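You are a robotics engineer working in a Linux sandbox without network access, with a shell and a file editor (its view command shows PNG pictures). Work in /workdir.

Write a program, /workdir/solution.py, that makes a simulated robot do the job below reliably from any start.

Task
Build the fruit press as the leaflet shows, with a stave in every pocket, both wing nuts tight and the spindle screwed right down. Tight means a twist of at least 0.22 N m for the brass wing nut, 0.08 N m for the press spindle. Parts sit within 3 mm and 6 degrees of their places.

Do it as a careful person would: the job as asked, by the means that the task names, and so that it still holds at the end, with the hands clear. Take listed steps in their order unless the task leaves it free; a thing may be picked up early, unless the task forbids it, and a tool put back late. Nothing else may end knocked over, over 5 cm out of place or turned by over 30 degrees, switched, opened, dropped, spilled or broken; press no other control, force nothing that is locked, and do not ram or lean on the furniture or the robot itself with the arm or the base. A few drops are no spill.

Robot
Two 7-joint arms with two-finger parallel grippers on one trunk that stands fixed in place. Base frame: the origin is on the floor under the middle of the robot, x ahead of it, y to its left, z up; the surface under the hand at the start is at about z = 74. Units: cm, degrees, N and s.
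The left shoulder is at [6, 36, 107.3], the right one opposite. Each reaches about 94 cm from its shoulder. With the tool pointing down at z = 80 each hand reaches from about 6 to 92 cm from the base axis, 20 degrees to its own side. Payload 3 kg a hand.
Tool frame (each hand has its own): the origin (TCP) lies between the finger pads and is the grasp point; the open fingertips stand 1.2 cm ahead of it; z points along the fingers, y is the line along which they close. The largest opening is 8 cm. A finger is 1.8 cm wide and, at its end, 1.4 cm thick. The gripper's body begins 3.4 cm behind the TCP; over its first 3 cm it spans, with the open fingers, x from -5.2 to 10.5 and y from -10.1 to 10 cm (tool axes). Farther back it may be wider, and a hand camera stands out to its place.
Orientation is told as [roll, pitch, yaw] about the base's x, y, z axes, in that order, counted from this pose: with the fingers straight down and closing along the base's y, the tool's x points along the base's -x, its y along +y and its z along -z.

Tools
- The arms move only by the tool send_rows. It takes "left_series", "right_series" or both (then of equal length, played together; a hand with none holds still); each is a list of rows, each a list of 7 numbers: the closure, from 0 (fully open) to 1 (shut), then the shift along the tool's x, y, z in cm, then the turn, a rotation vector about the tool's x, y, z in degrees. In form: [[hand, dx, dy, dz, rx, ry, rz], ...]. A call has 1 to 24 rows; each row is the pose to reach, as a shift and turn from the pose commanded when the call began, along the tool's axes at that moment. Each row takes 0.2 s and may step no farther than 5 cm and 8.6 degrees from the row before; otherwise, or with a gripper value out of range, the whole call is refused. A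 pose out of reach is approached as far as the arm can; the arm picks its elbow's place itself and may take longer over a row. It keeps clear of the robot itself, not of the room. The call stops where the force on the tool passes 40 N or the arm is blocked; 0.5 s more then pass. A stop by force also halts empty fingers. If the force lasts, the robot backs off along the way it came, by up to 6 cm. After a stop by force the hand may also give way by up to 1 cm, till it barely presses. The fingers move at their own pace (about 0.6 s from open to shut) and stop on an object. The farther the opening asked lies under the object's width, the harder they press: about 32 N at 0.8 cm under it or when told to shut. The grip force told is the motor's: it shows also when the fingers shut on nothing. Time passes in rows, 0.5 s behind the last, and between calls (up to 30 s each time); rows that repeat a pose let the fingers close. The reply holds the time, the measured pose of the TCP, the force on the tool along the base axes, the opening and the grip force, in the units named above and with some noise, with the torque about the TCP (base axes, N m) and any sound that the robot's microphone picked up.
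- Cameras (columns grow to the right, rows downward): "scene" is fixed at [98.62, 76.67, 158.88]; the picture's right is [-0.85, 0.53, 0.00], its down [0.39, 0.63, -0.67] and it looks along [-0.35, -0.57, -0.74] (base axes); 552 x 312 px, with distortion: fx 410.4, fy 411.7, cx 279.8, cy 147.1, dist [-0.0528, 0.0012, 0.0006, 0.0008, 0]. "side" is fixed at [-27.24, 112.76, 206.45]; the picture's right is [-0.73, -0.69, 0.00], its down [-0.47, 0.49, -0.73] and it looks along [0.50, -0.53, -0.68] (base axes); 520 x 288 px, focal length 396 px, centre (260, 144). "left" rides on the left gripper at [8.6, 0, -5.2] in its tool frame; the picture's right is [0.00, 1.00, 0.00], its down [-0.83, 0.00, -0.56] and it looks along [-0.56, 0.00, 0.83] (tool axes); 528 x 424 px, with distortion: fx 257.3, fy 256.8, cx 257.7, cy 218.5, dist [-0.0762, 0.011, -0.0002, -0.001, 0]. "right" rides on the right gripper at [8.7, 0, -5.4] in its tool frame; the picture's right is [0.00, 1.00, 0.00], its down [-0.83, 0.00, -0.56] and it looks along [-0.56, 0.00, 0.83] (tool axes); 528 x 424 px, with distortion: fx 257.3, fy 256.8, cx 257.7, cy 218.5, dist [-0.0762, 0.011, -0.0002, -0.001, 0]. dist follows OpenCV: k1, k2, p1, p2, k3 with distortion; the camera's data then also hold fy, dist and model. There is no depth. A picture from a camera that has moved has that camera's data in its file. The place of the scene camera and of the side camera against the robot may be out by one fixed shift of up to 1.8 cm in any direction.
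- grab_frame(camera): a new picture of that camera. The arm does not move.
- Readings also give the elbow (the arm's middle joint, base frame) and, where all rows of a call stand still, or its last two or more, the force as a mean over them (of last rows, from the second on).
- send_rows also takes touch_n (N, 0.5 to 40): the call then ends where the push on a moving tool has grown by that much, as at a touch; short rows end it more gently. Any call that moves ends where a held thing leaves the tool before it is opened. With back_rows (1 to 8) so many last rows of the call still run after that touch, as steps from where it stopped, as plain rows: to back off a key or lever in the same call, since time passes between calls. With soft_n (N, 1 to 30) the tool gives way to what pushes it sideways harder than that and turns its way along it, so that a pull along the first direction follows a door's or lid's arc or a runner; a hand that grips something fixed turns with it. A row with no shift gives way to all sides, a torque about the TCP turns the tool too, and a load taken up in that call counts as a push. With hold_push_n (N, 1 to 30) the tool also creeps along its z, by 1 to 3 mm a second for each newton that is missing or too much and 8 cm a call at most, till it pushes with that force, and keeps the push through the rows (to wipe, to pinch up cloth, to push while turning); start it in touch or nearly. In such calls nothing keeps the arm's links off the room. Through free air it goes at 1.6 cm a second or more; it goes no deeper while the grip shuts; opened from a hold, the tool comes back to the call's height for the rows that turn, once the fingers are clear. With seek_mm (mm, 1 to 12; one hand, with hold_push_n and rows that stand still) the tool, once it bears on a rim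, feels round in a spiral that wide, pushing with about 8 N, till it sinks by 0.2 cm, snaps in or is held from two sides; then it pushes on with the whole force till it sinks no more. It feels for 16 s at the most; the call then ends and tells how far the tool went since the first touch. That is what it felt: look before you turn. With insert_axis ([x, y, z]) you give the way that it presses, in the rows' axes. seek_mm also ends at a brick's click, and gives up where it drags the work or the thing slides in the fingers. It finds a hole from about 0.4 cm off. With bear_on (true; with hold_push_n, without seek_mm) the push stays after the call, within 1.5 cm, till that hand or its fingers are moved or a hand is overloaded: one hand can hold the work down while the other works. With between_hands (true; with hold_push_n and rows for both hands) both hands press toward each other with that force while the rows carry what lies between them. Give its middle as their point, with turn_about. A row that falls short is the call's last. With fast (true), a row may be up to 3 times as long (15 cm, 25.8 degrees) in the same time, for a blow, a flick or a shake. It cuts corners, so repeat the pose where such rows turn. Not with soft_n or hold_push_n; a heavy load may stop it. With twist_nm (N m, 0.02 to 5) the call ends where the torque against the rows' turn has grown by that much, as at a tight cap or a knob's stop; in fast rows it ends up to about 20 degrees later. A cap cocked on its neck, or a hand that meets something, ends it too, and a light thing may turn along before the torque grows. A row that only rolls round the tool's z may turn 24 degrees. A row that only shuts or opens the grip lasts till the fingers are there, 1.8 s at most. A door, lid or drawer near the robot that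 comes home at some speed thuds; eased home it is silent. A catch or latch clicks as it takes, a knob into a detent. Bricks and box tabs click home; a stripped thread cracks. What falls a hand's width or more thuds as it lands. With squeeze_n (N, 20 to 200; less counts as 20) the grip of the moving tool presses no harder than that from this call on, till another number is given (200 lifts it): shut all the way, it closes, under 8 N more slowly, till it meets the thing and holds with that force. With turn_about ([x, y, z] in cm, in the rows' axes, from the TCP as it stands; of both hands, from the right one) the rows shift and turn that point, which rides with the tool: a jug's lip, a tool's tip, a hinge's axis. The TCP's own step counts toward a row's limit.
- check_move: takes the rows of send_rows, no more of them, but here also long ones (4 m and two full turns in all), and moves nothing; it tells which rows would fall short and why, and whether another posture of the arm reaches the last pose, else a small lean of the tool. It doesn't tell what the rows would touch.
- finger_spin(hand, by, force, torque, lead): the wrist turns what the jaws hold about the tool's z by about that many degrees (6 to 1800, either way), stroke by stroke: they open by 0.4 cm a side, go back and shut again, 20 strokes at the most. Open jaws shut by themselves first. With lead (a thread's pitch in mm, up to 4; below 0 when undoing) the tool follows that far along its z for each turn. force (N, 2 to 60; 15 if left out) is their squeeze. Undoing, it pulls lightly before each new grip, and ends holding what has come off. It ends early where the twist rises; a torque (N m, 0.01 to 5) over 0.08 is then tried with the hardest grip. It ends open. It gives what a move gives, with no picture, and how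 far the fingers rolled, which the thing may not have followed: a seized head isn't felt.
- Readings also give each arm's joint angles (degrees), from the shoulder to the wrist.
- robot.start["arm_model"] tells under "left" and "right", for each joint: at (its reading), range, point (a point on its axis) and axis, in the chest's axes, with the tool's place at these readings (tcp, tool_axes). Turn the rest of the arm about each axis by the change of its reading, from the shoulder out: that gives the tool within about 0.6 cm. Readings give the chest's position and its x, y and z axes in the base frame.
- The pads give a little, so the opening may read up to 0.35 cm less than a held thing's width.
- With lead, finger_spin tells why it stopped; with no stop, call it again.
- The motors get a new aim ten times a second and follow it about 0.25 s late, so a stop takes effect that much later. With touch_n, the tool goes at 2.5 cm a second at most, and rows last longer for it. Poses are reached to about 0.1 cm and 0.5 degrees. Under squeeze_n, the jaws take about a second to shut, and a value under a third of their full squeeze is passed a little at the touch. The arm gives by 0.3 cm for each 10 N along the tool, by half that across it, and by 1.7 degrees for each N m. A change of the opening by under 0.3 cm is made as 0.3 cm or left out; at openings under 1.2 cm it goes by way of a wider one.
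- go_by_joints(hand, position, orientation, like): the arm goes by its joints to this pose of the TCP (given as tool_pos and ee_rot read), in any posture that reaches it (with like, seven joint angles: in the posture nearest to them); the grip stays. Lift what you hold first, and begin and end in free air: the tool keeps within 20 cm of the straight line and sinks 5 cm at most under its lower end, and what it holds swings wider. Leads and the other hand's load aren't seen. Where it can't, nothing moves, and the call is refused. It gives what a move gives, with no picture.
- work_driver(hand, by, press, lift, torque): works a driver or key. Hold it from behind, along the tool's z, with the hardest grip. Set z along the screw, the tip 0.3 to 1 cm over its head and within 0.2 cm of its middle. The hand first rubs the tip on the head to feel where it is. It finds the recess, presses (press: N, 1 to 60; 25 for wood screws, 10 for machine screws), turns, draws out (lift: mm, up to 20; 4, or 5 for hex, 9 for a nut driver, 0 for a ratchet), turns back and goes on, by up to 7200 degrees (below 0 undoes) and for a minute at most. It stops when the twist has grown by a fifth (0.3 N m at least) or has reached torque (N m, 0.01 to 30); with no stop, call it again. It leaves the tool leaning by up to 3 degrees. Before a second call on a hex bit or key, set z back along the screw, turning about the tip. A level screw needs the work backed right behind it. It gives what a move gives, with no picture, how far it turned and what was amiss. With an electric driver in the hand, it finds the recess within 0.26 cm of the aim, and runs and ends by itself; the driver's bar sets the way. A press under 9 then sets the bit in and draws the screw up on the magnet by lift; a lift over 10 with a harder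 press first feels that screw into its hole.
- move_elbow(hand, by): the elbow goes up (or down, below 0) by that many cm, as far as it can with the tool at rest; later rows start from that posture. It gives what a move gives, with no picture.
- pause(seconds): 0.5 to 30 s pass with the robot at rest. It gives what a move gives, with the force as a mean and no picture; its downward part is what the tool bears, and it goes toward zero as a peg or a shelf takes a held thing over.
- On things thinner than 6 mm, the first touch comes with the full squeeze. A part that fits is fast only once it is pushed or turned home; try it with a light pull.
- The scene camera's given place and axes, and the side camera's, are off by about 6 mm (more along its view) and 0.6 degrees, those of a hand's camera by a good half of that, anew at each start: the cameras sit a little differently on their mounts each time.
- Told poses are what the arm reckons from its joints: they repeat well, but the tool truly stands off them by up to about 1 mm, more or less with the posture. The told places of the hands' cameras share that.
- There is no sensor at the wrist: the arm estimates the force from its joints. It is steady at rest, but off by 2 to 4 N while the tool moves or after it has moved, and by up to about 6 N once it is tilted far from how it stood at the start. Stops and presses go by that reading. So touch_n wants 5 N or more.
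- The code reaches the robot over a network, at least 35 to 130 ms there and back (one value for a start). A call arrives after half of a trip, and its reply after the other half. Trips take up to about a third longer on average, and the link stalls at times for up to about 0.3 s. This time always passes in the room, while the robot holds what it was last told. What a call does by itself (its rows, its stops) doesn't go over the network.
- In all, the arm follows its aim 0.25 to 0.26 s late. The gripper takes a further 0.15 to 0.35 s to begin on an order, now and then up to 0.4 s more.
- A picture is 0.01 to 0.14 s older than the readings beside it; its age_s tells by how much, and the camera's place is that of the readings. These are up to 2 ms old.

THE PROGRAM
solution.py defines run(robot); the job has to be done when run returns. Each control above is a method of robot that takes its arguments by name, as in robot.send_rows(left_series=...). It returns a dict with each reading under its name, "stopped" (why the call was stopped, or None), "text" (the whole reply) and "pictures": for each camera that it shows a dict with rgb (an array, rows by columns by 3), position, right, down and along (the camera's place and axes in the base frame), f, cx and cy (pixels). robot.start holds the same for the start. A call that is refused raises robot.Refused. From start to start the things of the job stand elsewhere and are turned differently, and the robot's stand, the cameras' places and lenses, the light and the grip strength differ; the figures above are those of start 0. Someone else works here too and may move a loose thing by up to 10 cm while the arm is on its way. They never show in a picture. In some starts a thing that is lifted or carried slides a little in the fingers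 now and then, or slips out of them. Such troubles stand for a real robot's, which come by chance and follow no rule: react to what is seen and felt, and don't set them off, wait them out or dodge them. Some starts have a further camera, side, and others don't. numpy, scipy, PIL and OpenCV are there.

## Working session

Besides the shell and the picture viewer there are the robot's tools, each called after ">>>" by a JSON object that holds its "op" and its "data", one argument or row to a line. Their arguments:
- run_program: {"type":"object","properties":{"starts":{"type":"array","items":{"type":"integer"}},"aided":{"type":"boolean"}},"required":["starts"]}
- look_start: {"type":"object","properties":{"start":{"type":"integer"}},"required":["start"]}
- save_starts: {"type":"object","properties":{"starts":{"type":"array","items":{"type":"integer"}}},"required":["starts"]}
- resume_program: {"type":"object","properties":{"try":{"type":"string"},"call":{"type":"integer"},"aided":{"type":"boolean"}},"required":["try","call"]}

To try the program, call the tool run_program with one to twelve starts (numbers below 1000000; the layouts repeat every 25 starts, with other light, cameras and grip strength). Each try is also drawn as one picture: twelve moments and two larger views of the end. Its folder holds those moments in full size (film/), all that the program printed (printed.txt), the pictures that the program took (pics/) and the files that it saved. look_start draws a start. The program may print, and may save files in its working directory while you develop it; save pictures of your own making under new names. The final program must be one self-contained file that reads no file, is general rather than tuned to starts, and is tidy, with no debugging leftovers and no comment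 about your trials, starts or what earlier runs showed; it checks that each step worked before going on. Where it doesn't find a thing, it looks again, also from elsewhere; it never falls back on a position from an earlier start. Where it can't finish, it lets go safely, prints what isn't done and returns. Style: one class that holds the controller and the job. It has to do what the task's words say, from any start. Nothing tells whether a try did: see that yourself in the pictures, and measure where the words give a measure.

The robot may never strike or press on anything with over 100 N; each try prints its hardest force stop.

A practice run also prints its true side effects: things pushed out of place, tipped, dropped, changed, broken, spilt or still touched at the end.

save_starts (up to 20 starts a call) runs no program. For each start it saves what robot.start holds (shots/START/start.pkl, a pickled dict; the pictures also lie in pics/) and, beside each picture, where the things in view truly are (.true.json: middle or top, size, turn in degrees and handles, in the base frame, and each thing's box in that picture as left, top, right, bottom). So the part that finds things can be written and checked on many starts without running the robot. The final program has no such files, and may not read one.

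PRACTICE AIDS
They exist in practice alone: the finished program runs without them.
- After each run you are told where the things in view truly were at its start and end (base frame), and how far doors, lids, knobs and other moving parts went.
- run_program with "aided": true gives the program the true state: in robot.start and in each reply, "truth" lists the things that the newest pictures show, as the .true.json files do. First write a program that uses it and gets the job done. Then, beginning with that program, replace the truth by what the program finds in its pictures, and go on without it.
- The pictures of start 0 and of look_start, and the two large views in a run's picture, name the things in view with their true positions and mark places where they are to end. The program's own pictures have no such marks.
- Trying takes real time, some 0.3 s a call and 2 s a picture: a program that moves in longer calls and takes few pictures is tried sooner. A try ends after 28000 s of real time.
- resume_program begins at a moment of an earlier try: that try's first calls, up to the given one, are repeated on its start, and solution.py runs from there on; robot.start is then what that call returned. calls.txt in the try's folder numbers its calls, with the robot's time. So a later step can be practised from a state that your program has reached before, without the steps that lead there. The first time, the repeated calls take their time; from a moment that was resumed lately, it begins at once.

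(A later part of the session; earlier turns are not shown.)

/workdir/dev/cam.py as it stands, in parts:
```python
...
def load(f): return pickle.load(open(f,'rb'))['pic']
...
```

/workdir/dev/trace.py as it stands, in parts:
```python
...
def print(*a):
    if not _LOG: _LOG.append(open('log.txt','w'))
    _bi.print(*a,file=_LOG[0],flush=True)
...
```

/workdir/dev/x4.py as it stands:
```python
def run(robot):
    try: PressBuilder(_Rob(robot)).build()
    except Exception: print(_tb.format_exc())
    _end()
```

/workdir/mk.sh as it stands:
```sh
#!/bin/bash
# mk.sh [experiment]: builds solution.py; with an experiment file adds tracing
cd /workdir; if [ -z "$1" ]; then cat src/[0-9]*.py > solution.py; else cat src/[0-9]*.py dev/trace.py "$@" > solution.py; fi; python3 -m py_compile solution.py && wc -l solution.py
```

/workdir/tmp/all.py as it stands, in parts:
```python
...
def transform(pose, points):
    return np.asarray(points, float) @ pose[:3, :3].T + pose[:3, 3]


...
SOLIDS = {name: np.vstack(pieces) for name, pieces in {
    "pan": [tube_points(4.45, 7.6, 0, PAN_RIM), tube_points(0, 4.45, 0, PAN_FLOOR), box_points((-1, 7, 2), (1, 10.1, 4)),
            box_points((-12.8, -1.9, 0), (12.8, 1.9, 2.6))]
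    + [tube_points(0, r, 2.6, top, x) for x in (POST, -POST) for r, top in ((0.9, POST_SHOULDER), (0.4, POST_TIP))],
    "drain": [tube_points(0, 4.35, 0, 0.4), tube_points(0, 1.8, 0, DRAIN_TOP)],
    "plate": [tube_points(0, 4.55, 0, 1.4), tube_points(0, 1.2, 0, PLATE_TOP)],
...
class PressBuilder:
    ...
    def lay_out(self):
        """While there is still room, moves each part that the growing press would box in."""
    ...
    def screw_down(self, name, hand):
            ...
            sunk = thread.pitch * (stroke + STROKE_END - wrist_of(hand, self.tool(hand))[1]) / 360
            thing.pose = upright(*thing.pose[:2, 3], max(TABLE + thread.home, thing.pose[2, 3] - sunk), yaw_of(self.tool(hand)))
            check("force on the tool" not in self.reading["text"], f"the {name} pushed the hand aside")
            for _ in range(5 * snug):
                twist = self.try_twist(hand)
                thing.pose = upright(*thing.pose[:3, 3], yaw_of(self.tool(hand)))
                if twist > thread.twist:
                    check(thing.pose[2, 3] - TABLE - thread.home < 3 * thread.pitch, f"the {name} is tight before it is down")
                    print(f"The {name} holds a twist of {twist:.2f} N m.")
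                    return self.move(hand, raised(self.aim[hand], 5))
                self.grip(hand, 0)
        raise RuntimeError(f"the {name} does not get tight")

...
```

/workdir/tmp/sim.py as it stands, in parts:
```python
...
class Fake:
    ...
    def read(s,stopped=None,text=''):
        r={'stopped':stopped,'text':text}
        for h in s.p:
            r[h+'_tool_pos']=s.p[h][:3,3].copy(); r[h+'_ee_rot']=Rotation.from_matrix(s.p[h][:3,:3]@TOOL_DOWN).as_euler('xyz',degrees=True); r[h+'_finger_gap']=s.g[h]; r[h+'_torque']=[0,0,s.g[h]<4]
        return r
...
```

```bash
cd /workdir; cat > tmp/mkstates.py <<'E'
exec(open('/workdir/dev/off.py').read())
import re
os.makedirs('tmp/st',exist_ok=True); sides={}
for f in sorted(glob.glob('runs/*/state_*.pkl')):
    s=int(re.search(r'start(\d+)',f).group(1))
    if int(f[5:8])>=44:
        try: d=pickle.load(open(f,'rb'))
        except Exception: continue
        if d.get('sides'): sides[s%25]=d['sides']
print(sides); seen={}
for d in sorted(glob.glob('runs/05[3789]_*')+glob.glob('runs/061_*')):
    s=int(re.search(r'start(\d+)',d).group(1)); m=re.search(r'===== lay_out.* v (\d+)',open(d+'/log.txt').read())
    if not m: continue
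    v=glob.glob(f'{d}/v{int(m.group(1))+1:03d}_*.pkl')
    if v: seen[s%25]=(d,v[0])
out=[]
for k,(d,v) in sorted(seen.items()):
    x=pickle.load(open(v,'rb')); ys=np.concatenate([transform(t.pose,SOLIDS[t.kind])[:,1] for t in x['things'].values()])
    n=d.split('/')[1]; os.makedirs(f'tmp/{n}',exist_ok=True)
    pickle.dump({'things':x['things'],'load':None,'front':x['front'],'sides':sides.get(k,[ys.min()-4,ys.max()+4])},open(f'tmp/{n}/s.pkl','wb')); out.append(f'tmp/{n}/s.pkl')
open('tmp/states.txt','w').write('\n'.join(out)+'\n'); print(len(out))
E
python3 tmp/mkstates.py; (head -n 12 tmp/states.txt | xargs python3 tmp/dry.py 0 1 > tmp/d1.txt 2>&1 &  tail -n +13 tmp/states.txt | xargs python3 tmp/dry.py 0 1 > tmp/d2.txt 2>&1; wait); cat tmp/d1.txt tmp/d2.txt | cut -c1-200
```

```text
{13: [np.float64(-67.03111068339791), np.float64(66.8880786039287)], 14: [np.float64(-62.68631941360211), np.float64(72.05)], 15: [np.float64(-62.163932296396084), np.float64(70.3880786039287)], 16: [np.float64(-72.89174284465582), np.float64(61.8740012792351)], 17: [np.float64(-69.8497707484192), np.float64(76.78291556939655)], 18: [np.float64(-72.14174284465582), np.float64(61.28291556939656)], 19: [np.float64(-67.1), np.float64(67.3)], 20: [np.float64(-62.010516230072106), np.float64(72.1240012792351)], 21: [np.float64(-73.5482245324627), np.float64(61.78291556939656)], 22: [np.float64(-57.295880770675666), np.float64(77.3740012792351)], 23: [np.float64(-66.98086775676535), np.float64(67.18776006422817)], 24: [np.float64(-62.295880770675666), np.float64(71.3)], 0: [np.float64(-57.21805840221729), np.float64(76.8)], 1: [np.float64(-53.07409267198733), np.float64(81.3)], 2: [np.float64(-57.48086775676534), np.float64(77.3)], 3: [np.float64(-72.51051623007211), np.float64(62.3)], 4: [np.float64(-67.07409267198733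), np.float64(67.05)], 5: [np.float64(-70.1863194136021), np.float64(72.55)], 6: [np.float64(-66.66393229639608), np.float64(66.8)], 7: [np.float64(-52.4834856612138), np.float64(81.55)], 8: [np.float64(-58.08417331127931), np.float64(77.55)], 9: [np.float64(-67.32409267198733), np.float64(66.6240012792351)], 10: [np.float64(-61.913932296396084), np.float64(71.8)], 11: [np.float64(-56.7982245324627), np.float64(76.3)], 12: [np.float64(-57.32409267198733), np.float64(76.93776006422817)]}
25
059_start125 0 2s |; move spindle [54.  0.]->[74. -9.]; stand pan
061_start126 0 2s |; move hoop [ 87. -18.]->[ 83. -17.]; stand pan
061_start127 0 5s move spindle [ 53. -10.]->[ 59. -51.]; |; move plate [87. 50.]->[74. 51.]; stand pan
061_start128 0 2s |; move spindle [ 49. -27.]->[ 55. -43.]; stand pan
061_start129 0 2s |; move spindle [54. -8.]->[ 68. -22.]; stand pan
061_start130 0 2s |; move spindle [47. -9.]->[ 60. -20.]; stand pan
061_start131 0 9s |; DRAG drain [-10.   3.   0.]; move plate [89. 49.]->[71. 58.]
061_start132 0 2s |; move spindle [ 47. -11.]->[ 61. -27.]; stand pan
061_start133 0 3s |; DRAG beam [-7.  0.  0.]; move spindle [64. -8.]->[ 70. -33.]; stand pan
061_start134 0 2s |; move spindle [ 53. -27.]->[ 61. -46.]; stand pan
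059_start135 0 5s |; move plate [89. 50.]->[71. 63.]; move spindle [ 62. -24.]->[ 73. -38.]; stand pan
061_start136 0 11s |; move drain [92. 35.]->[72. 60.]; DRAG plate [-10.  -3.   0.]; stand pan
061_start137 0 6s |; move plate [90. 50.]->[67. 71.]; move spindle [58. -4.]->[ 66. -26.]; stand pan
058_start113 0 11s |; move drain [86. -6.]->[ 70. -15.]; move plate [94. 38.]->[70. 62.]; move spindle [ 54. -19.]->[ 59. -38.]; stand pan
059_start139 0 4s |; move plate [90. 47.]->[72. 58.]; stand pan
058_start115 0 2s |; move spindle [ 59. -21.]->[ 66. -41.]; stand pan
059_start116 0 4s |; move drain [86.  4.]->[74. 51.]
059_start117 0 2s |; move spindle [51. -4.]->[ 70. -29.]; stand pan
059_start118 0 7s |; move plate [88. 36.]->[75. 52.]; move spindle [ 52. -29.]->[ 69. -47.]; stand pan
059_start119 0 2s |; move spindle [ 67. -10.]->[ 65. -38.]; stand pan
061_start120 0 11s |; move drain [90. 15.]->[71. 62.]; move plate [92. 30.]->[71. 59.]; stand pan
059_start121 0 2s |; stand pan
059_start122 0 2s |; move spindle [63. -3.]->[ 69. -31.]; stand pan
059_start123 0 1s |; stand pan
059_start124 0 2s |; move spindle [ 62. -10.]->[ 67. -37.]; stand pan
```

```bash
cd /workdir; ./mk.sh dev/x4.py; cp -r src tmp/src_063
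```

```text
2001 solution.py
```

>>> {"op": "run_program", "data": {
  "starts": [134,110,139,113,140,141,142,143,144,145,146,147],
  "aided": true
}}

```text
start 134: the program ran to its end; ended at 1339 s after 767 calls; force stops 0; side effects: none; picture: runs/063_start134/film.png
truly, at the start (base frame, cm): press pan middle [61.9, -0.6, 81.7], turned -33.0 degrees; drain plate middle [78.7, 22.9, 75.3], turned -98.0 degrees; beech stave middle [51.0, 41.9, 79.0], turned -91.0 degrees; beech stave middle [50.9, 36.5, 79.0], turned -91.0 degrees; beech stave middle [50.8, 31.1, 79.0], turned -91.0 degrees; beech stave middle [50.7, 25.7, 79.0], turned -91.0 degrees; beech stave middle [56.0, 41.8, 79.0], turned -91.0 degrees; beech stave middle [55.9, 36.4, 79.0], turned -91.0 degrees; beech stave middle [55.8, 31.0, 79.0], turned -91.0 degrees; beech stave middle [55.7, 25.6, 79.0], turned -91.0 degrees; beech stave middle [61.0, 41.8, 79.0], turned -91.0 degrees; beech stave middle [60.9, 36.4, 79.0], turned -91.0 degrees; beech stave middle [60.8, 31.0, 79.0], turned -91.0 degrees; beech stave middle [60.7, 25.6, 79.0], turned -91.0 degrees; red hoop middle [76.4, -27.6, 74.8], turned -127.0 degrees; pressure plate middle [80.2, 39.3, 76.7], turned 139.0 degrees
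truly, at the end (base frame, cm): press pan middle [61.9, -0.6, 81.7], turned -33.0 degrees; drain plate middle [62.6, 0.4, 78.3], turned -101.0 degrees; beech stave middle [66.1, -3.4, 81.5], turned -138.0 degrees; beech stave middle [63.7, -4.7, 81.5], turned 12.0 degrees; beech stave middle [60.9, -4.6, 81.5], turned -18.0 degrees; beech stave middle [58.7, -3.1, 81.5], turned -48.0 degrees; beech stave middle [57.4, -0.7, 81.5], turned -78.0 degrees; beech stave middle [57.5, 2.0, 81.5], turned -108.0 degrees; beech stave middle [59.0, 4.3, 81.5], turned -138.0 degrees; beech stave middle [61.4, 5.5, 81.5], turned -168.0 degrees; beech stave middle [64.1, 5.4, 81.5], turned -18.0 degrees; beech stave middle [66.4, 3.9, 81.5], turned -48.0 degrees; beech stave middle [67.6, 1.6, 81.5], turned -78.0 degrees; beech stave middle [67.5, -1.2, 81.5], turned -108.0 degrees; red hoop middle [62.5, 0.4, 85.4], turned 147.0 degrees; pressure plate middle [62.5, 0.4, 82.3], turned 107.0 degrees
The press is built.

start 110: the program ran to its end; ended at 1444 s after 836 calls; force stops 0; side effects: none; picture: runs/063_start110/film.png
truly, at the start (base frame, cm): press pan middle [80.3, 1.7, 81.7], turned -106.0 degrees; drain plate middle [83.2, 35.5, 75.3], turned -53.0 degrees; beech stave middle [59.6, 45.6, 79.0], turned -80.0 degrees; beech stave middle [60.5, 40.3, 79.0], turned -80.0 degrees; beech stave middle [61.5, 35.0, 79.0], turned -80.0 degrees; beech stave middle [62.4, 29.7, 79.0], turned -80.0 degrees; beech stave middle [64.5, 46.5, 79.0], turned -80.0 degrees; beech stave middle [65.4, 41.2, 79.0], turned -80.0 degrees; beech stave middle [66.4, 35.9, 79.0], turned -80.0 degrees; beech stave middle [67.3, 30.6, 79.0], turned -80.0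 degrees; beech stave middle [69.4, 47.4, 79.0], turned -80.0 degrees; beech stave middle [70.4, 42.1, 79.0], turned -80.0 degrees; beech stave middle [71.3, 36.7, 79.0], turned -80.0 degrees; beech stave middle [72.2, 31.4, 79.0], turned -80.0 degrees; red hoop middle [84.8, -23.9, 74.8], turned -89.0 degrees; pressure plate middle [88.6, 50.1, 76.7], turned 11.0 degrees
truly, at the end (base frame, cm): press pan middle [65.6, 3.0, 81.7], turned -58.0 degrees; beech stave middle [68.2, -1.3, 81.5], turned -163.0 degrees; beech stave middle [65.5, -1.4, 81.5], turned -13.0 degrees; beech stave middle [63.1, -0.2, 81.5], turned -43.0 degrees; beech stave middle [61.6, 2.1, 81.5], turned -73.0 degrees; beech stave middle [61.5, 4.9, 81.5], turned -103.0 degrees; beech stave middle [62.8, 7.3, 81.5], turned -133.0 degrees; beech stave middle [67.9, 8.8, 81.5], turned -13.0 degrees; beech stave middle [70.3, 7.5, 81.5], turned -43.0 degrees; beech stave middle [71.7, 5.1, 81.5], turned -73.0 degrees; beech stave middle [71.8, 2.5, 81.5], turned -103.0 degrees; beech stave middle [70.4, 0.1, 81.5], turned -133.0 degrees; red hoop middle [66.7, 3.7, 85.4], turned -59.0 degrees; pressure plate middle [66.7, 3.8, 82.3], turned 57.0 degrees; press crossbar middle [66.7, 3.7, 88.4], turned -58.0 degrees; brass wing nut middle [72.4, -5.7, 89.6], turned -176.0 degrees
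The press is built.

start 139: the program ran to its end; ended at 1436 s after 862 calls; force stops 0; side effects: none; picture: runs/063_start139/film.png
truly, at the start (base frame, cm): press pan middle [83.4, 5.1, 81.7], turned -100.0 degrees; drain plate middle [82.6, 31.9, 75.3], turned 42.0 degrees; beech stave middle [59.6, 44.8, 79.0], turned -96.0 degrees; beech stave middle [59.1, 39.5, 79.0], turned -96.0 degrees; beech stave middle [58.6, 34.1, 79.0], turned -96.0 degrees; beech stave middle [58.0, 28.7, 79.0], turned -96.0 degrees; beech stave middle [64.6, 44.3, 79.0], turned -96.0 degrees; beech stave middle [64.1, 39.0, 79.0], turned -96.0 degrees; beech stave middle [63.6, 33.6, 79.0], turned -96.0 degrees; beech stave middle [63.0, 28.2, 79.0], turned -96.0 degrees; beech stave middle [69.6, 43.9, 79.0], turned -96.0 degrees; beech stave middle [69.1, 38.5, 79.0], turned -96.0 degrees; beech stave middle [68.5, 33.1, 79.0], turned -96.0 degrees; beech stave middle [68.0, 27.7, 79.0], turned -96.0 degrees; red hoop middle [83.5, -19.2, 74.8], turned 80.0 degrees; pressure plate middle [90.0, 46.7, 76.7], turned -56.0 degrees
truly, at the end (base frame, cm): press pan middle [66.0, 3.0, 81.7], turned -61.0 degrees; drain plate middle [67.0, 3.6, 78.3], turned -5.0 degrees; beech stave middle [68.2, -1.5, 81.5], turned 13.0 degrees; beech stave middle [65.5, -1.4, 81.5], turned -17.0 degrees; beech stave middle [63.2, 0.0, 81.5], turned -46.0 degrees; beech stave middle [61.9, 2.4, 81.5], turned -76.0 degrees; beech stave middle [62.0, 5.1, 81.5], turned -107.0 degrees; beech stave middle [63.4, 7.4, 81.5], turned -137.0 degrees; beech stave middle [65.8, 8.7, 81.5], turned 13.0 degrees; beech stave middle [68.5, 8.6, 81.5], turned -16.0 degrees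; beech stave middle [70.8, 7.2, 81.5], turned -47.0 degrees; beech stave middle [72.1, 4.8, 81.5], turned -76.0 degrees; beech stave middle [72.1, 2.1, 81.5], turned -106.0 degrees; beech stave middle [70.6, -0.2, 81.5], turned -136.0 degrees; red hoop middle [67.0, 3.5, 85.4], turned 119.0 degrees; pressure plate middle [67.0, 3.6, 82.3], turned 3.0 degrees
The press is built.

start 113: the program ran to its end; ended at 1463 s after 878 calls; force stops 0; side effects: none; picture: runs/063_start113/film.png
truly, at the start (base frame, cm): press pan middle [65.4, 3.1, 81.7], turned 67.0 degrees; drain plate middle [86.2, -6.1, 75.3], turned 101.0 degrees; beech stave middle [62.0, 43.8, 79.0], turned -80.0 degrees; beech stave middle [63.0, 38.5, 79.0], turned -80.0 degrees; beech stave middle [63.9, 33.1, 79.0], turned -80.0 degrees; beech stave middle [64.9, 27.8, 79.0], turned -80.0 degrees; beech stave middle [66.9, 44.7, 79.0], turned -80.0 degrees; beech stave middle [67.9, 39.3, 79.0], turned -80.0 degrees; beech stave middle [68.8, 34.0, 79.0], turned -80.0 degrees; beech stave middle [69.8, 28.7, 79.0], turned -80.0 degrees; beech stave middle [71.9, 45.5, 79.0], turned -80.0 degrees; beech stave middle [72.8, 40.2, 79.0], turned -80.0 degrees; beech stave middle [73.8, 34.9, 79.0], turned -80.0 degrees; beech stave middle [74.7, 29.6, 79.0], turned -80.0 degrees; red hoop middle [83.4, -25.4, 74.8], turned 57.0 degrees; pressure plate middle [94.1, 38.0, 76.7], turned -101.0 degrees
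truly, at the end (base frame, cm): press pan middle [59.2, 1.2, 81.7], turned 67.0 degrees; drain plate middle [58.2, 1.7, 78.3], turned 14.0 degrees; beech stave middle [61.3, 5.8, 81.5], turned -38.0 degrees; beech stave middle [62.9, 3.7, 81.5], turned -68.0 degrees; beech stave middle [63.3, 1.0, 81.5], turned -98.0 degrees; beech stave middle [62.3, -1.5, 81.5], turned -128.0 degrees; beech stave middle [60.1, -3.2, 81.5], turned -158.0 degrees; beech stave middle [57.4, -3.5, 81.5], turned -8.0 degrees; beech stave middle [54.9, -2.5, 81.5], turned -38.0 degrees; beech stave middle [53.3, -0.3, 81.5], turned -68.0 degrees; beech stave middle [52.9, 2.4, 81.5], turned -98.0 degrees; beech stave middle [54.0, 4.9, 81.5], turned -128.0 degrees; beech stave middle [56.1, 6.5, 81.5], turned -158.0 degrees; beech stave middle [58.8, 6.9, 81.5], turned -8.0 degrees; red hoop middle [58.2, 1.7, 85.4], turned 67.0 degrees; pressure plate middle [58.0, 1.7, 82.3], turned -53.0 degrees
Trouble: the hoop is not where it was seen.
Trouble: the plate slipped out of the fingers.
Trouble: the second nut slipped out of the fingers.
The press is built.

start 140: the program ran to its end; ended at 1368 s after 813 calls; force stops 0; side effects: none; picture: runs/063_start140/film.png
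truly, at the start (base frame, cm): press pan middle [67.3, 8.0, 81.7], turned -19.0 degrees; drain plate middle [81.1, 27.9, 75.3], turned 109.0 degrees; beech stave middle [55.2, 43.4, 79.0], turned -80.0 degrees; beech stave middle [56.2, 38.1, 79.0], turned -80.0 degrees; beech stave middle [57.1, 32.8, 79.0], turned -80.0 degrees; beech stave middle [58.1, 27.5, 79.0], turned -80.0 degrees; beech stave middle [60.1, 44.3, 79.0], turned -80.0 degrees; beech stave middle [61.1, 39.0, 79.0], turned -80.0 degrees; beech stave middle [62.1, 33.7, 79.0], turned -80.0 degrees; beech stave middle [63.0, 28.4, 79.0], turned -80.0 degrees; beech stave middle [65.1, 45.2, 79.0], turned -80.0 degrees; beech stave middle [66.0, 39.9, 79.0], turned -80.0 degrees; beech stave middle [67.0, 34.6, 79.0], turned -80.0 degrees; beech stave middle [67.9, 29.3, 79.0], turned -80.0 degrees; red hoop middle [82.6, -26.5, 74.8], turned 100.0 degrees; pressure plate middle [82.3, 43.4, 76.7], turned -51.0 degrees
truly, at the end (base frame, cm): press pan middle [62.3, 6.4, 81.7], turned -45.0 degrees; drain plate middle [63.2, 7.2, 78.3], turned 79.0 degrees; beech stave middle [65.8, 2.8, 81.5], turned -150.0 degrees; beech stave middle [63.2, 2.0, 81.5], turned 0.0 degrees; beech stave middle [60.5, 2.7, 81.5], turned -30.0 degrees; beech stave middle [58.6, 4.6, 81.5], turned -60.0 degrees; beech stave middle [60.4, 11.8, 81.5], turned -150.0 degrees; beech stave middle [63.1, 12.5, 81.5], turned 0.0 degrees; beech stave middle [65.7, 11.8, 81.5], turned -30.0 degrees; beech stave middle [67.6, 9.9, 81.5], turned -60.0 degrees; beech stave middle [67.7, 4.7, 81.5], turned -120.0 degrees; red hoop middle [63.2, 7.4, 85.4], turned 136.0 degrees; pressure plate middle [63.2, 7.3, 82.3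], turned -96.0 degrees; press crossbar middle [63.2, 7.3, 88.4], turned -45.0 degrees; brass wing nut middle [55.3, 15.0, 89.6], turned 22.0 degrees; brass wing nut middle [70.9, -0.5, 89.6], turned 4.0 degrees
The press is built.

start 141: the program ran to its end; ended at 1230 s after 754 calls; force stops 0; side effects: none; picture: runs/063_start141/film.png
truly, at the start (base frame, cm): press pan middle [63.9, -3.8, 81.7], turned 122.0 degrees; drain plate middle [85.9, 3.7, 75.3], turned -42.0 degrees; beech stave middle [62.4, 35.1, 79.0], turned -89.0 degrees; beech stave middle [62.5, 29.7, 79.0], turned -89.0 degrees; beech stave middle [62.6, 24.3, 79.0], turned -89.0 degrees; beech stave middle [62.7, 18.9, 79.0], turned -89.0 degrees; beech stave middle [67.4, 35.2, 79.0], turned -89.0 degrees; beech stave middle [67.5, 29.8, 79.0], turned -89.0 degrees; beech stave middle [67.6, 24.4, 79.0], turned -89.0 degrees; beech stave middle [67.7, 19.0, 79.0], turned -89.0 degrees; beech stave middle [72.4, 35.3, 79.0], turned -89.0 degrees; beech stave middle [72.5, 29.9, 79.0], turned -89.0 degrees; beech stave middle [72.6, 24.5, 79.0], turned -89.0 degrees; beech stave middle [72.7, 19.1, 79.0], turned -89.0 degrees; red hoop middle [79.5, -32.9, 74.8], turned -79.0 degrees; pressure plate middle [85.2, 28.1, 76.7], turned 49.0 degrees
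truly, at the end (base frame, cm): press pan middle [63.9, -3.8, 81.7], turned 122.0 degrees; beech stave middle [61.4, 0.6, 81.5], turned -164.0 degrees; beech stave middle [64.1, 0.7, 81.5], turned -13.0 degrees; beech stave middle [66.5, -0.6, 81.5], turned -43.0 degrees; beech stave middle [67.9, -2.9, 81.5], turned -73.0 degrees; beech stave middle [68.0, -5.7, 81.5], turned -103.0 degrees; beech stave middle [66.7, -8.0, 81.5], turned -133.0 degrees; beech stave middle [64.4, -9.5, 81.5], turned -163.0 degrees; beech stave middle [61.7, -9.5, 81.5], turned -13.0 degrees; beech stave middle [59.3, -8.2, 81.5], turned -43.0 degrees; beech stave middle [57.9, -6.0, 81.5], turned -73.0 degrees; beech stave middle [57.8, -3.2, 81.5], turned -103.0 degrees; beech stave middle [59.1, -0.8, 81.5], turned -133.0 degrees; red hoop middle [62.9, -4.4, 85.4], turned 121.0 degrees; pressure plate middle [62.9, -4.4, 82.3], turned 7.0 degrees; press crossbar middle [63.0, -4.5, 88.4], turned -58.0 degrees
The press is built.

start 142: the program ran to its end; ended at 1421 s after 814 calls; force stops 0; side effects: none; picture: runs/063_start142/film.png
truly, at the start (base frame, cm): press pan middle [74.6, 12.9, 81.7], turned 172.0 degrees; drain plate middle [83.5, 32.6, 75.3], turned 130.0 degrees; beech stave middle [54.6, 49.1, 79.0], turned -94.0 degrees; beech stave middle [54.2, 43.7, 79.0], turned -94.0 degrees; beech stave middle [53.8, 38.3, 79.0], turned -94.0 degrees; beech stave middle [53.3, 32.9, 79.0], turned -94.0 degrees; beech stave middle [59.6, 48.7, 79.0], turned -94.0 degrees; beech stave middle [59.2, 43.3, 79.0], turned -94.0 degrees; beech stave middle [58.7, 37.9, 79.0], turned -94.0 degrees; beech stave middle [58.3, 32.6, 79.0],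 turned -94.0 degrees; beech stave middle [64.6, 48.3, 79.0], turned -94.0 degrees; beech stave middle [64.2, 42.9, 79.0], turned -94.0 degrees; beech stave middle [63.7, 37.5, 79.0], turned -94.0 degrees; beech stave middle [63.3, 32.2, 79.0], turned -94.0 degrees; red hoop middle [74.9, -14.6, 74.8], turned -53.0 degrees; pressure plate middle [80.9, 46.5, 76.7], turned -76.0 degrees
truly, at the end (base frame, cm): press pan middle [61.5, 14.9, 81.7], turned 133.0 degrees; drain plate middle [60.6, 14.0, 78.3], turned 97.0 degrees; beech stave middle [58.2, 18.7, 81.5], turned -152.0 degrees; beech stave middle [60.9, 19.3, 81.5], turned -2.0 degrees; beech stave middle [63.5, 18.5, 81.5], turned -32.0 degrees; beech stave middle [65.3, 16.5, 81.5], turned -62.0 degrees; beech stave middle [65.9, 13.8, 81.5], turned -93.0 degrees; beech stave middle [65.1, 11.2, 81.5], turned -122.0 degrees; beech stave middle [63.1, 9.4, 81.5], turned -153.0 degrees; beech stave middle [60.5, 8.8, 81.5], turned -2.0 degrees; beech stave middle [57.9, 9.6, 81.5], turned -32.0 degrees; beech stave middle [56.0, 11.6, 81.5], turned -62.0 degrees; beech stave middle [55.4, 14.3, 81.5], turned -92.0 degrees; beech stave middle [56.2, 16.9, 81.5], turned -122.0 degrees; red hoop middle [60.7, 14.0, 85.4], turned 133.0 degrees; pressure plate middle [60.8, 14.0, 82.3], turned -138.0 degrees
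The press is built.

start 143: the program ran to its end; ended at 1573 s after 949 calls; force stops 0; side effects: none; picture: runs/063_start143/film.png
truly, at the start (base frame, cm): press pan middle [68.0, -4.0, 81.7], turned 67.0 degrees; drain plate middle [83.8, 18.5, 75.3], turned 91.0 degrees; beech stave middle [59.5, 37.6, 79.0], turned -84.0 degrees; beech stave middle [60.0, 32.2, 79.0], turned -84.0 degrees; beech stave middle [60.6, 26.8, 79.0], turned -84.0 degrees; beech stave middle [61.1, 21.5, 79.0], turned -84.0 degrees; beech stave middle [64.4, 38.1, 79.0], turned -84.0 degrees; beech stave middle [65.0, 32.7, 79.0], turned -84.0 degrees; beech stave middle [65.6, 27.3, 79.0], turned -84.0 degrees; beech stave middle [66.1, 22.0, 79.0], turned -84.0 degrees; beech stave middle [69.4, 38.6, 79.0], turned -84.0 degrees; beech stave middle [70.0, 33.2, 79.0], turned -84.0 degrees; beech stave middle [70.5, 27.9, 79.0], turned -84.0 degrees; beech stave middle [71.1, 22.5, 79.0], turned -84.0 degrees; red hoop middle [84.7, -30.1, 74.8], turned -172.0 degrees; pressure plate middle [88.4, 36.0, 76.7], turned -3.0 degrees
truly, at the end (base frame, cm): press pan middle [64.9, -1.1, 81.7], turned 91.0 degrees; drain plate middle [63.7, -1.2, 78.3], turned 77.0 degrees; beech stave middle [65.0, 4.0, 81.5], turned -14.0 degrees; beech stave middle [67.4, 2.7, 81.5], turned -44.0 degrees; beech stave middle [68.7, 0.3, 81.5], turned -74.0 degrees; beech stave middle [68.8, -2.4, 81.5], turned -104.0 degrees; beech stave middle [67.5, -4.7, 81.5], turned -134.0 degrees; beech stave middle [65.1, -6.1, 81.5], turned -164.0 degrees; beech stave middle [62.4, -6.1, 81.5], turned -14.0 degrees; beech stave middle [60.1, -4.8, 81.5], turned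 -44.0 degrees; beech stave middle [58.7, -2.5, 81.5], turned -75.0 degrees; beech stave middle [58.6, 0.2, 81.5], turned -104.0 degrees; beech stave middle [60.0, 2.6, 81.5], turned -134.0 degrees; beech stave middle [62.3, 4.0, 81.5], turned -164.0 degrees; red hoop middle [63.8, -1.1, 85.4], turned 91.0 degrees; pressure plate middle [63.7, -1.1, 82.3], turned -122.0 degrees
Trouble: the stave 4 slipped out of the fingers.
Trouble: the stave 12 slipped out of the fingers.
Trouble: the stave 12 does not stand in the rack.
Trouble: the first nut slipped out of the fingers.
The press is built.

start 144: the program ran to its end; ended at 1390 s after 803 calls; force stops 0; side effects: none; picture: runs/063_start144/film.png
truly, at the start (base frame, cm): press pan middle [77.2, 8.5, 81.7], turned 1.0 degrees; drain plate middle [79.1, 26.3, 75.3], turned 113.0 degrees; beech stave middle [55.1, 40.0, 79.0], turned -94.0 degrees; beech stave middle [54.7, 34.6, 79.0], turned -94.0 degrees; beech stave middle [54.3, 29.2, 79.0], turned -94.0 degrees; beech stave middle [53.9, 23.9, 79.0], turned -94.0 degrees; beech stave middle [60.1, 39.7, 79.0], turned -94.0 degrees; beech stave middle [59.7, 34.3, 79.0], turned -94.0 degrees; beech stave middle [59.3, 28.9, 79.0], turned -94.0 degrees; beech stave middle [58.9, 23.5, 79.0], turned -94.0 degrees; beech stave middle [65.0, 39.3, 79.0], turned -94.0 degrees; beech stave middle [64.7, 33.9, 79.0], turned -94.0 degrees; beech stave middle [64.3, 28.5, 79.0], turned -94.0 degrees; beech stave middle [63.9, 23.1, 79.0], turned -94.0 degrees; red hoop middle [90.8, -29.4, 74.8], turned 92.0 degrees; pressure plate middle [74.1, 45.1, 76.7], turned 99.0 degrees
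truly, at the end (base frame, cm): press pan middle [62.1, 5.3, 81.7], turned -35.0 degrees; drain plate middle [62.9, 6.2, 78.3], turned 91.0 degrees; beech stave middle [66.2, 2.3, 81.5], turned -140.0 degrees; beech stave middle [63.7, 1.1, 81.5], turned 10.0 degrees; beech stave middle [61.1, 1.3, 81.5], turned -20.0 degrees; beech stave middle [58.8, 2.9, 81.5], turned -50.0 degrees; beech stave middle [57.7, 5.3, 81.5], turned -80.0 degrees; beech stave middle [57.9, 8.0, 81.5], turned -110.0 degrees; beech stave middle [59.4, 10.2, 81.5], turned -140.0 degrees; beech stave middle [61.9, 11.4, 81.5], turned 10.0 degrees; beech stave middle [64.6, 11.2, 81.5], turned -20.0 degrees; beech stave middle [66.8, 9.6, 81.5], turned -50.0 degrees; beech stave middle [68.0, 7.2, 81.5], turned -80.0 degrees; beech stave middle [67.8, 4.5, 81.5], turned -110.0 degrees; red hoop middle [62.9, 6.2, 85.4], turned 145.0 degrees; pressure plate middle [62.8, 6.2, 82.3], turned 65.0 degrees
The press is built.

start 145: the program ran to its end; ended at 1456 s after 825 calls; force stops 0; side effects: none; picture: runs/063_start145/film.png
truly, at the start (base frame, cm): press pan middle [68.8, 6.8, 81.7], turned 63.0 degrees; drain plate middle [90.0, 14.8, 75.3], turned 16.0 degrees; beech stave middle [59.8, 44.6, 79.0], turned -90.0 degrees; beech stave middle [59.8, 39.2, 79.0], turned -90.0 degrees; beech stave middle [59.8, 33.8, 79.0], turned -90.0 degrees; beech stave middle [59.7, 28.4, 79.0], turned -90.0 degrees; beech stave middle [64.8, 44.6, 79.0], turned -90.0 degrees; beech stave middle [64.8, 39.2, 79.0], turned -90.0 degrees; beech stave middle [64.8, 33.8, 79.0], turned -90.0 degrees; beech stave middle [64.7, 28.4, 79.0], turned -90.0 degrees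; beech stave middle [69.8, 44.6, 79.0], turned -90.0 degrees; beech stave middle [69.8, 39.2, 79.0], turned -90.0 degrees; beech stave middle [69.8, 33.8, 79.0], turned -90.0 degrees; beech stave middle [69.7, 28.4, 79.0], turned -90.0 degrees; red hoop middle [83.3, -19.8, 74.8], turned -109.0 degrees; pressure plate middle [92.0, 30.5, 76.7], turned -50.0 degrees
truly, at the end (base frame, cm): press pan middle [66.6, 5.6, 81.7], turned 115.0 degrees; drain plate middle [65.6, 5.1, 78.3], turned 73.0 degrees; beech stave middle [64.7, 10.3, 81.5], turned 10.0 degrees; beech stave middle [67.4, 10.1, 81.5], turned -20.0 degrees; beech stave middle [69.6, 8.5, 81.5], turned -50.0 degrees; beech stave middle [70.7, 6.0, 81.5], turned -80.0 degrees; beech stave middle [68.9, 1.1, 81.5], turned -140.0 degrees; beech stave middle [66.5, 0.0, 81.5], turned 10.0 degrees; beech stave middle [63.7, 0.2, 81.5], turned -20.0 degrees; beech stave middle [61.6, 1.8, 81.5], turned -50.0 degrees; beech stave middle [60.4, 4.2, 81.5], turned -80.0 degrees; beech stave middle [62.2, 9.2, 81.5], turned -140.0 degrees; red hoop middle [65.6, 5.2, 85.4], turned -65.0 degrees; pressure plate middle [65.6, 5.1, 82.3], turned 6.0 degrees; press crossbar middle [65.6, 5.1, 88.4], turned 115.0 degrees; brass wing nut middle [60.9, 15.1, 89.6], turned -158.0 degrees
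Trouble: the beam slipped out of the fingers.
Trouble: the beam is not where it was seen.
The press is built.

start 146: the program ran to its end; ended at 1348 s after 794 calls; force stops 0; side effects: none; picture: runs/063_start146/film.png
truly, at the start (base frame, cm): press pan middle [76.1, -4.4, 81.7], turned -127.0 degrees; drain plate middle [79.0, 21.5, 75.3], turned -173.0 degrees; beech stave middle [58.2, 33.6, 79.0], turned -83.0 degrees; beech stave middle [58.9, 28.3, 79.0], turned -83.0 degrees; beech stave middle [59.5, 22.9, 79.0], turned -83.0 degrees; beech stave middle [60.2, 17.5, 79.0], turned -83.0 degrees; beech stave middle [63.2, 34.2, 79.0], turned -83.0 degrees; beech stave middle [63.9, 28.9, 79.0], turned -83.0 degrees; beech stave middle [64.5, 23.5, 79.0], turned -83.0 degrees; beech stave middle [65.2, 18.1, 79.0], turned -83.0 degrees; beech stave middle [68.2, 34.8, 79.0], turned -83.0 degrees; beech stave middle [68.8, 29.5, 79.0], turned -83.0 degrees; beech stave middle [69.5, 24.1, 79.0], turned -83.0 degrees; beech stave middle [70.1, 18.7, 79.0], turned -83.0 degrees; red hoop middle [84.2, -33.7, 74.8], turned -109.0 degrees; pressure plate middle [81.9, 32.7, 76.7], turned 91.0 degrees
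truly, at the end (base frame, cm): press pan middle [61.9, -3.4, 81.7], turned -111.0 degrees; drain plate middle [63.0, -3.9, 78.3], turned -88.0 degrees; beech stave middle [60.0, -8.1, 81.5], turned -36.0 degrees; beech stave middle [58.2, -6.0, 81.5], turned -66.0 degrees; beech stave middle [57.8, -3.4, 81.5], turned -96.0 degrees; beech stave middle [58.7, -0.8, 81.5], turned -126.0 degrees; beech stave middle [60.8, 0.9, 81.5], turned -156.0 degrees; beech stave middle [63.5, 1.3, 81.5], turned -6.0 degrees; beech stave middle [66.1, 0.4, 81.5], turned -35.0 degrees; beech stave middle [67.8, -1.7, 81.5], turned -66.0 degrees; beech stave middle [68.2, -4.4, 81.5], turned -95.0 degrees; beech stave middle [67.2, -6.9, 81.5], turned -126.0 degrees; beech stave middle [65.1, -8.6, 81.5], turned -156.0 degrees; beech stave middle [62.5, -9.1, 81.5], turned -6.0 degrees; red hoop middle [63.1, -3.9, 85.4], turned -110.0 degrees; pressure plate middle [63.0, -3.9, 82.3], turned 56.0 degrees
Trouble: the hand met something above the hoop.
Trouble: the hoop is not where it was seen.
The press is built.

start 147: the program ran to its end; ended at 1575 s after 924 calls; force stops 0; side effects: none; picture: runs/063_start147/film.png
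truly, at the start (base frame, cm): press pan middle [65.1, 16.5, 81.7], turned 5.0 degrees; drain plate middle [85.5, 21.5, 75.3], turned 15.0 degrees; beech stave middle [51.5, 52.9, 79.0], turned -90.0 degrees; beech stave middle [51.5, 47.5, 79.0], turned -90.0 degrees; beech stave middle [51.5, 42.1, 79.0], turned -90.0 degrees; beech stave middle [51.5, 36.7, 79.0], turned -90.0 degrees; beech stave middle [56.5, 52.9, 79.0], turned -90.0 degrees; beech stave middle [56.5, 47.5, 79.0], turned -90.0 degrees; beech stave middle [56.5, 42.1, 79.0], turned -90.0 degrees; beech stave middle [56.5, 36.7, 79.0], turned -90.0 degrees; beech stave middle [61.5, 52.9, 79.0], turned -90.0 degrees; beech stave middle [61.5, 47.5, 79.0], turned -90.0 degrees; beech stave middle [61.5, 42.1, 79.0], turned -90.0 degrees; beech stave middle [61.5, 36.7, 79.0], turned -90.0 degrees; red hoop middle [74.8, -12.9, 74.8], turned 169.0 degrees; pressure plate middle [82.0, 35.9, 76.7], turned 29.0 degrees
truly, at the end (base frame, cm): press pan middle [58.1, 13.6, 81.7], turned -52.0 degrees; drain plate middle [59.1, 14.3, 78.3], turned -53.0 degrees; beech stave middle [61.2, 9.5, 81.5], turned -156.0 degrees; beech stave middle [58.5, 9.1, 81.5], turned -7.0 degrees; beech stave middle [56.0, 10.2, 81.5], turned -37.0 degrees; beech stave middle [54.3, 12.3, 81.5], turned -67.0 degrees; beech stave middle [53.9, 14.9, 81.5], turned -97.0 degrees; beech stave middle [54.9, 17.4, 81.5], turned -127.0 degrees; beech stave middle [57.0, 19.2, 81.5], turned 23.0 degrees; beech stave middle [59.7, 19.6, 81.5], turned -7.0 degrees; beech stave middle [62.2, 18.5, 81.5], turned -37.0 degrees; beech stave middle [63.9, 16.4, 81.5], turned -67.0 degrees; beech stave middle [64.3, 13.7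, 81.5], turned -97.0 degrees; beech stave middle [63.3, 11.2, 81.5], turned -127.0 degrees; red hoop middle [59.2, 14.4, 85.4], turned -52.0 degrees; pressure plate middle [59.1, 14.4, 82.3], turned -22.0 degrees
The press is built.
```

```bash
cd /workdir; python3 tmp/q4.py 063; grep -h "holds a twist" runs/063_*/log.txt | sed 's/The //; s/ holds a twist of//' | paste - - - ; cat tmp/q4.py
```

```text
063_start110 hoop 0.07 z 85.4 yaw 0 plate 0.10 tilt 0 rel -29 z 91.15 
063_start113 hoop 0.11 z 85.4 yaw 0 plate 0.10 tilt 0 rel 61 z 91.07 
063_start134 hoop 0.05 z 85.4 yaw 0 plate 0.05 tilt 0 rel -60 z 91.15 
063_start139 hoop 0.05 z 85.4 yaw 0 plate 0.05 tilt 0 rel -31 z 91.06 
063_start140 hoop 0.07 z 85.4 yaw 1 plate 0.07 tilt 0 rel -45 z 91.19 
063_start141 hoop 0.04 z 85.4 yaw 0 plate 0.04 tilt 0  
063_start142 hoop 0.11 z 85.4 yaw 0 plate 0.20 tilt 0 rel -29 z 91.2 
063_start143 hoop 0.13 z 85.4 yaw 0 plate 0.08 tilt 0 rel 44 z 91.15 
063_start144 hoop 0.08 z 85.4 yaw 0 plate 0.12 tilt 0 rel -46 z 91.1 
063_start145 hoop 0.14 z 85.4 yaw 0 plate 0.09 tilt 0 rel -30 z 91.11 
063_start146 hoop 0.11 z 85.4 yaw 1 plate 0.07 tilt 0 rel 45 z 91.19 
063_start147 hoop 0.17 z 85.4 yaw 0 plate 0.08 tilt 0 rel -30 z 91.11 
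first nut 0.80 N m.	second nut 0.71 N m.	spindle 0.81 N m.
first nut 0.87 N m.	second nut 0.76 N m.	spindle 1.11 N m.
first nut 0.69 N m.	second nut 0.72 N m.	spindle 0.53 N m.
first nut 0.69 N m.	second nut 0.82 N m.	spindle 1.37 N m.
first nut 0.71 N m.	second nut 0.89 N m.	spindle 1.44 N m.
first nut 0.79 N m.	second nut 0.93 N m.	spindle 1.42 N m.
first nut 0.89 N m.	second nut 0.74 N m.	spindle 1.77 N m.
first nut 0.90 N m.	second nut 0.73 N m.	spindle 0.56 N m.
first nut 0.89 N m.	second nut 0.85 N m.	spindle 1.45 N m.
first nut 0.77 N m.	second nut 0.68 N m.	spindle 0.60 N m.
first nut 0.85 N m.	second nut 0.86 N m.	spindle 1.48 N m.
first nut 0.86 N m.	second nut 0.77 N m.	spindle 1.33 N m.
import pickle,glob,re,sys,numpy as np
for d in sorted(g for p in sys.argv[1:] for g in glob.glob(f'runs/{p}_start*')):
    try: L=open(d+'/log.txt').read().split('\n')
    except: continue
    fs=sorted(glob.glob(d+'/v[0-9]*.pkl')); last={}; tilt=0
    for f in fs[-6:]:
        T=pickle.load(open(f,'rb'))['truth'] or []
        for t in T: last[t['name']]=t
        st=[t for t in T if t['name']=='beech stave']
        if len(st)>8: tilt=max(t['tilt'] for t in st)
    off=''
    if 'red hoop' in last and 'press pan' in last:
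        p=last['press pan']; a=np.radians(p['yaw']-90); c=np.array(p['centre'][:2])-1.2*np.array([np.cos(a),np.sin(a)])
        off=f"hoop {np.linalg.norm(np.array(last['red hoop']['centre'][:2])-c):.2f} z {last['red hoop']['centre'][2]} yaw {(last['red hoop']['yaw']-p['yaw']+90)%180-90:.0f} plate {np.linalg.norm(np.array(last['pressure plate']['centre'][:2])-c):.2f} tilt {tilt}"
    step=''; S=[]; lean=''
    for i,l in enumerate(L):
        if l.startswith('====='): step=l[6:34]
        m=re.search(r'lower left.* [lr] \[(.*?)\] F',l)
        if m and 'spindle' in step and float(m.group(1).split()[-1])>45: lean=m.group(1)
        if '!!' in l and 'force on the tool' in l: S.append(step.split(' c ')[0]+' '+re.search(r'row \d+',l).group(0)+' '+re.search(r'at \d+ N',l).group(0))
    py=last.get('press pan',{}).get('yaw')
    rel='' if not lean else f"rel {(float(lean.split()[3])-py+90)%180-90:.0f} z {lean.split()[2]}"
    print(d[5:],off,rel,S or '')
```

```bash
cd /workdir; ./mk.sh; sed -n 1,30p solution.py; grep -n -i "truth\|open(\|pickle\|debug\|trial\|todo" solution.py | head; grep -c "^class " solution.py; python3 -m pyflakes solution.py 2>&1 | head; awk 'length>150' solution.py | wc -l; grep -n "print(" solution.py; cp solution.py tmp/sol_064.py
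```

```text
1911 solution.py
"""Builds the fruit press: pan, drain plate, twelve staves, hoop, pressure plate, beam, wing nuts, spindle.

Lengths are in cm and angles in degrees. A pose is a 4 x 4 matrix. A part's frame has its origin
in the middle of its underside and z up, as it sits in the finished press.
"""
import contextlib
import functools
import itertools
import math
from types import SimpleNamespace

import cv2
import numpy as np
from scipy.ndimage import gaussian_filter, gaussian_filter1d, map_coordinates, median_filter
from scipy.spatial.transform import Rotation

TABLE = 74.0
UP = np.array([0.0, 0.0, 1.0])
TOOL_DOWN = np.diag([-1.0, 1.0, -1.0])


# ---------------------------------------------------------------- poses

def rotation(vector):
    return Rotation.from_rotvec(vector, degrees=True).as_matrix()


def rotvec(matrix):
    return Rotation.from_matrix(matrix[:3, :3]).as_rotvec(degrees=True)

1
python3.13: No module named pyflakes
8
1867:                    print(f"The {name} holds a twist of {twist:.2f} N m.")
1893:                print(f"Trouble: {trouble}.")
1905:            print(f"The {undone.pop(0)} is in place.")
1907:        print(f"Not done: {', '.join(undone)}." if undone else "The press is built.")
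```

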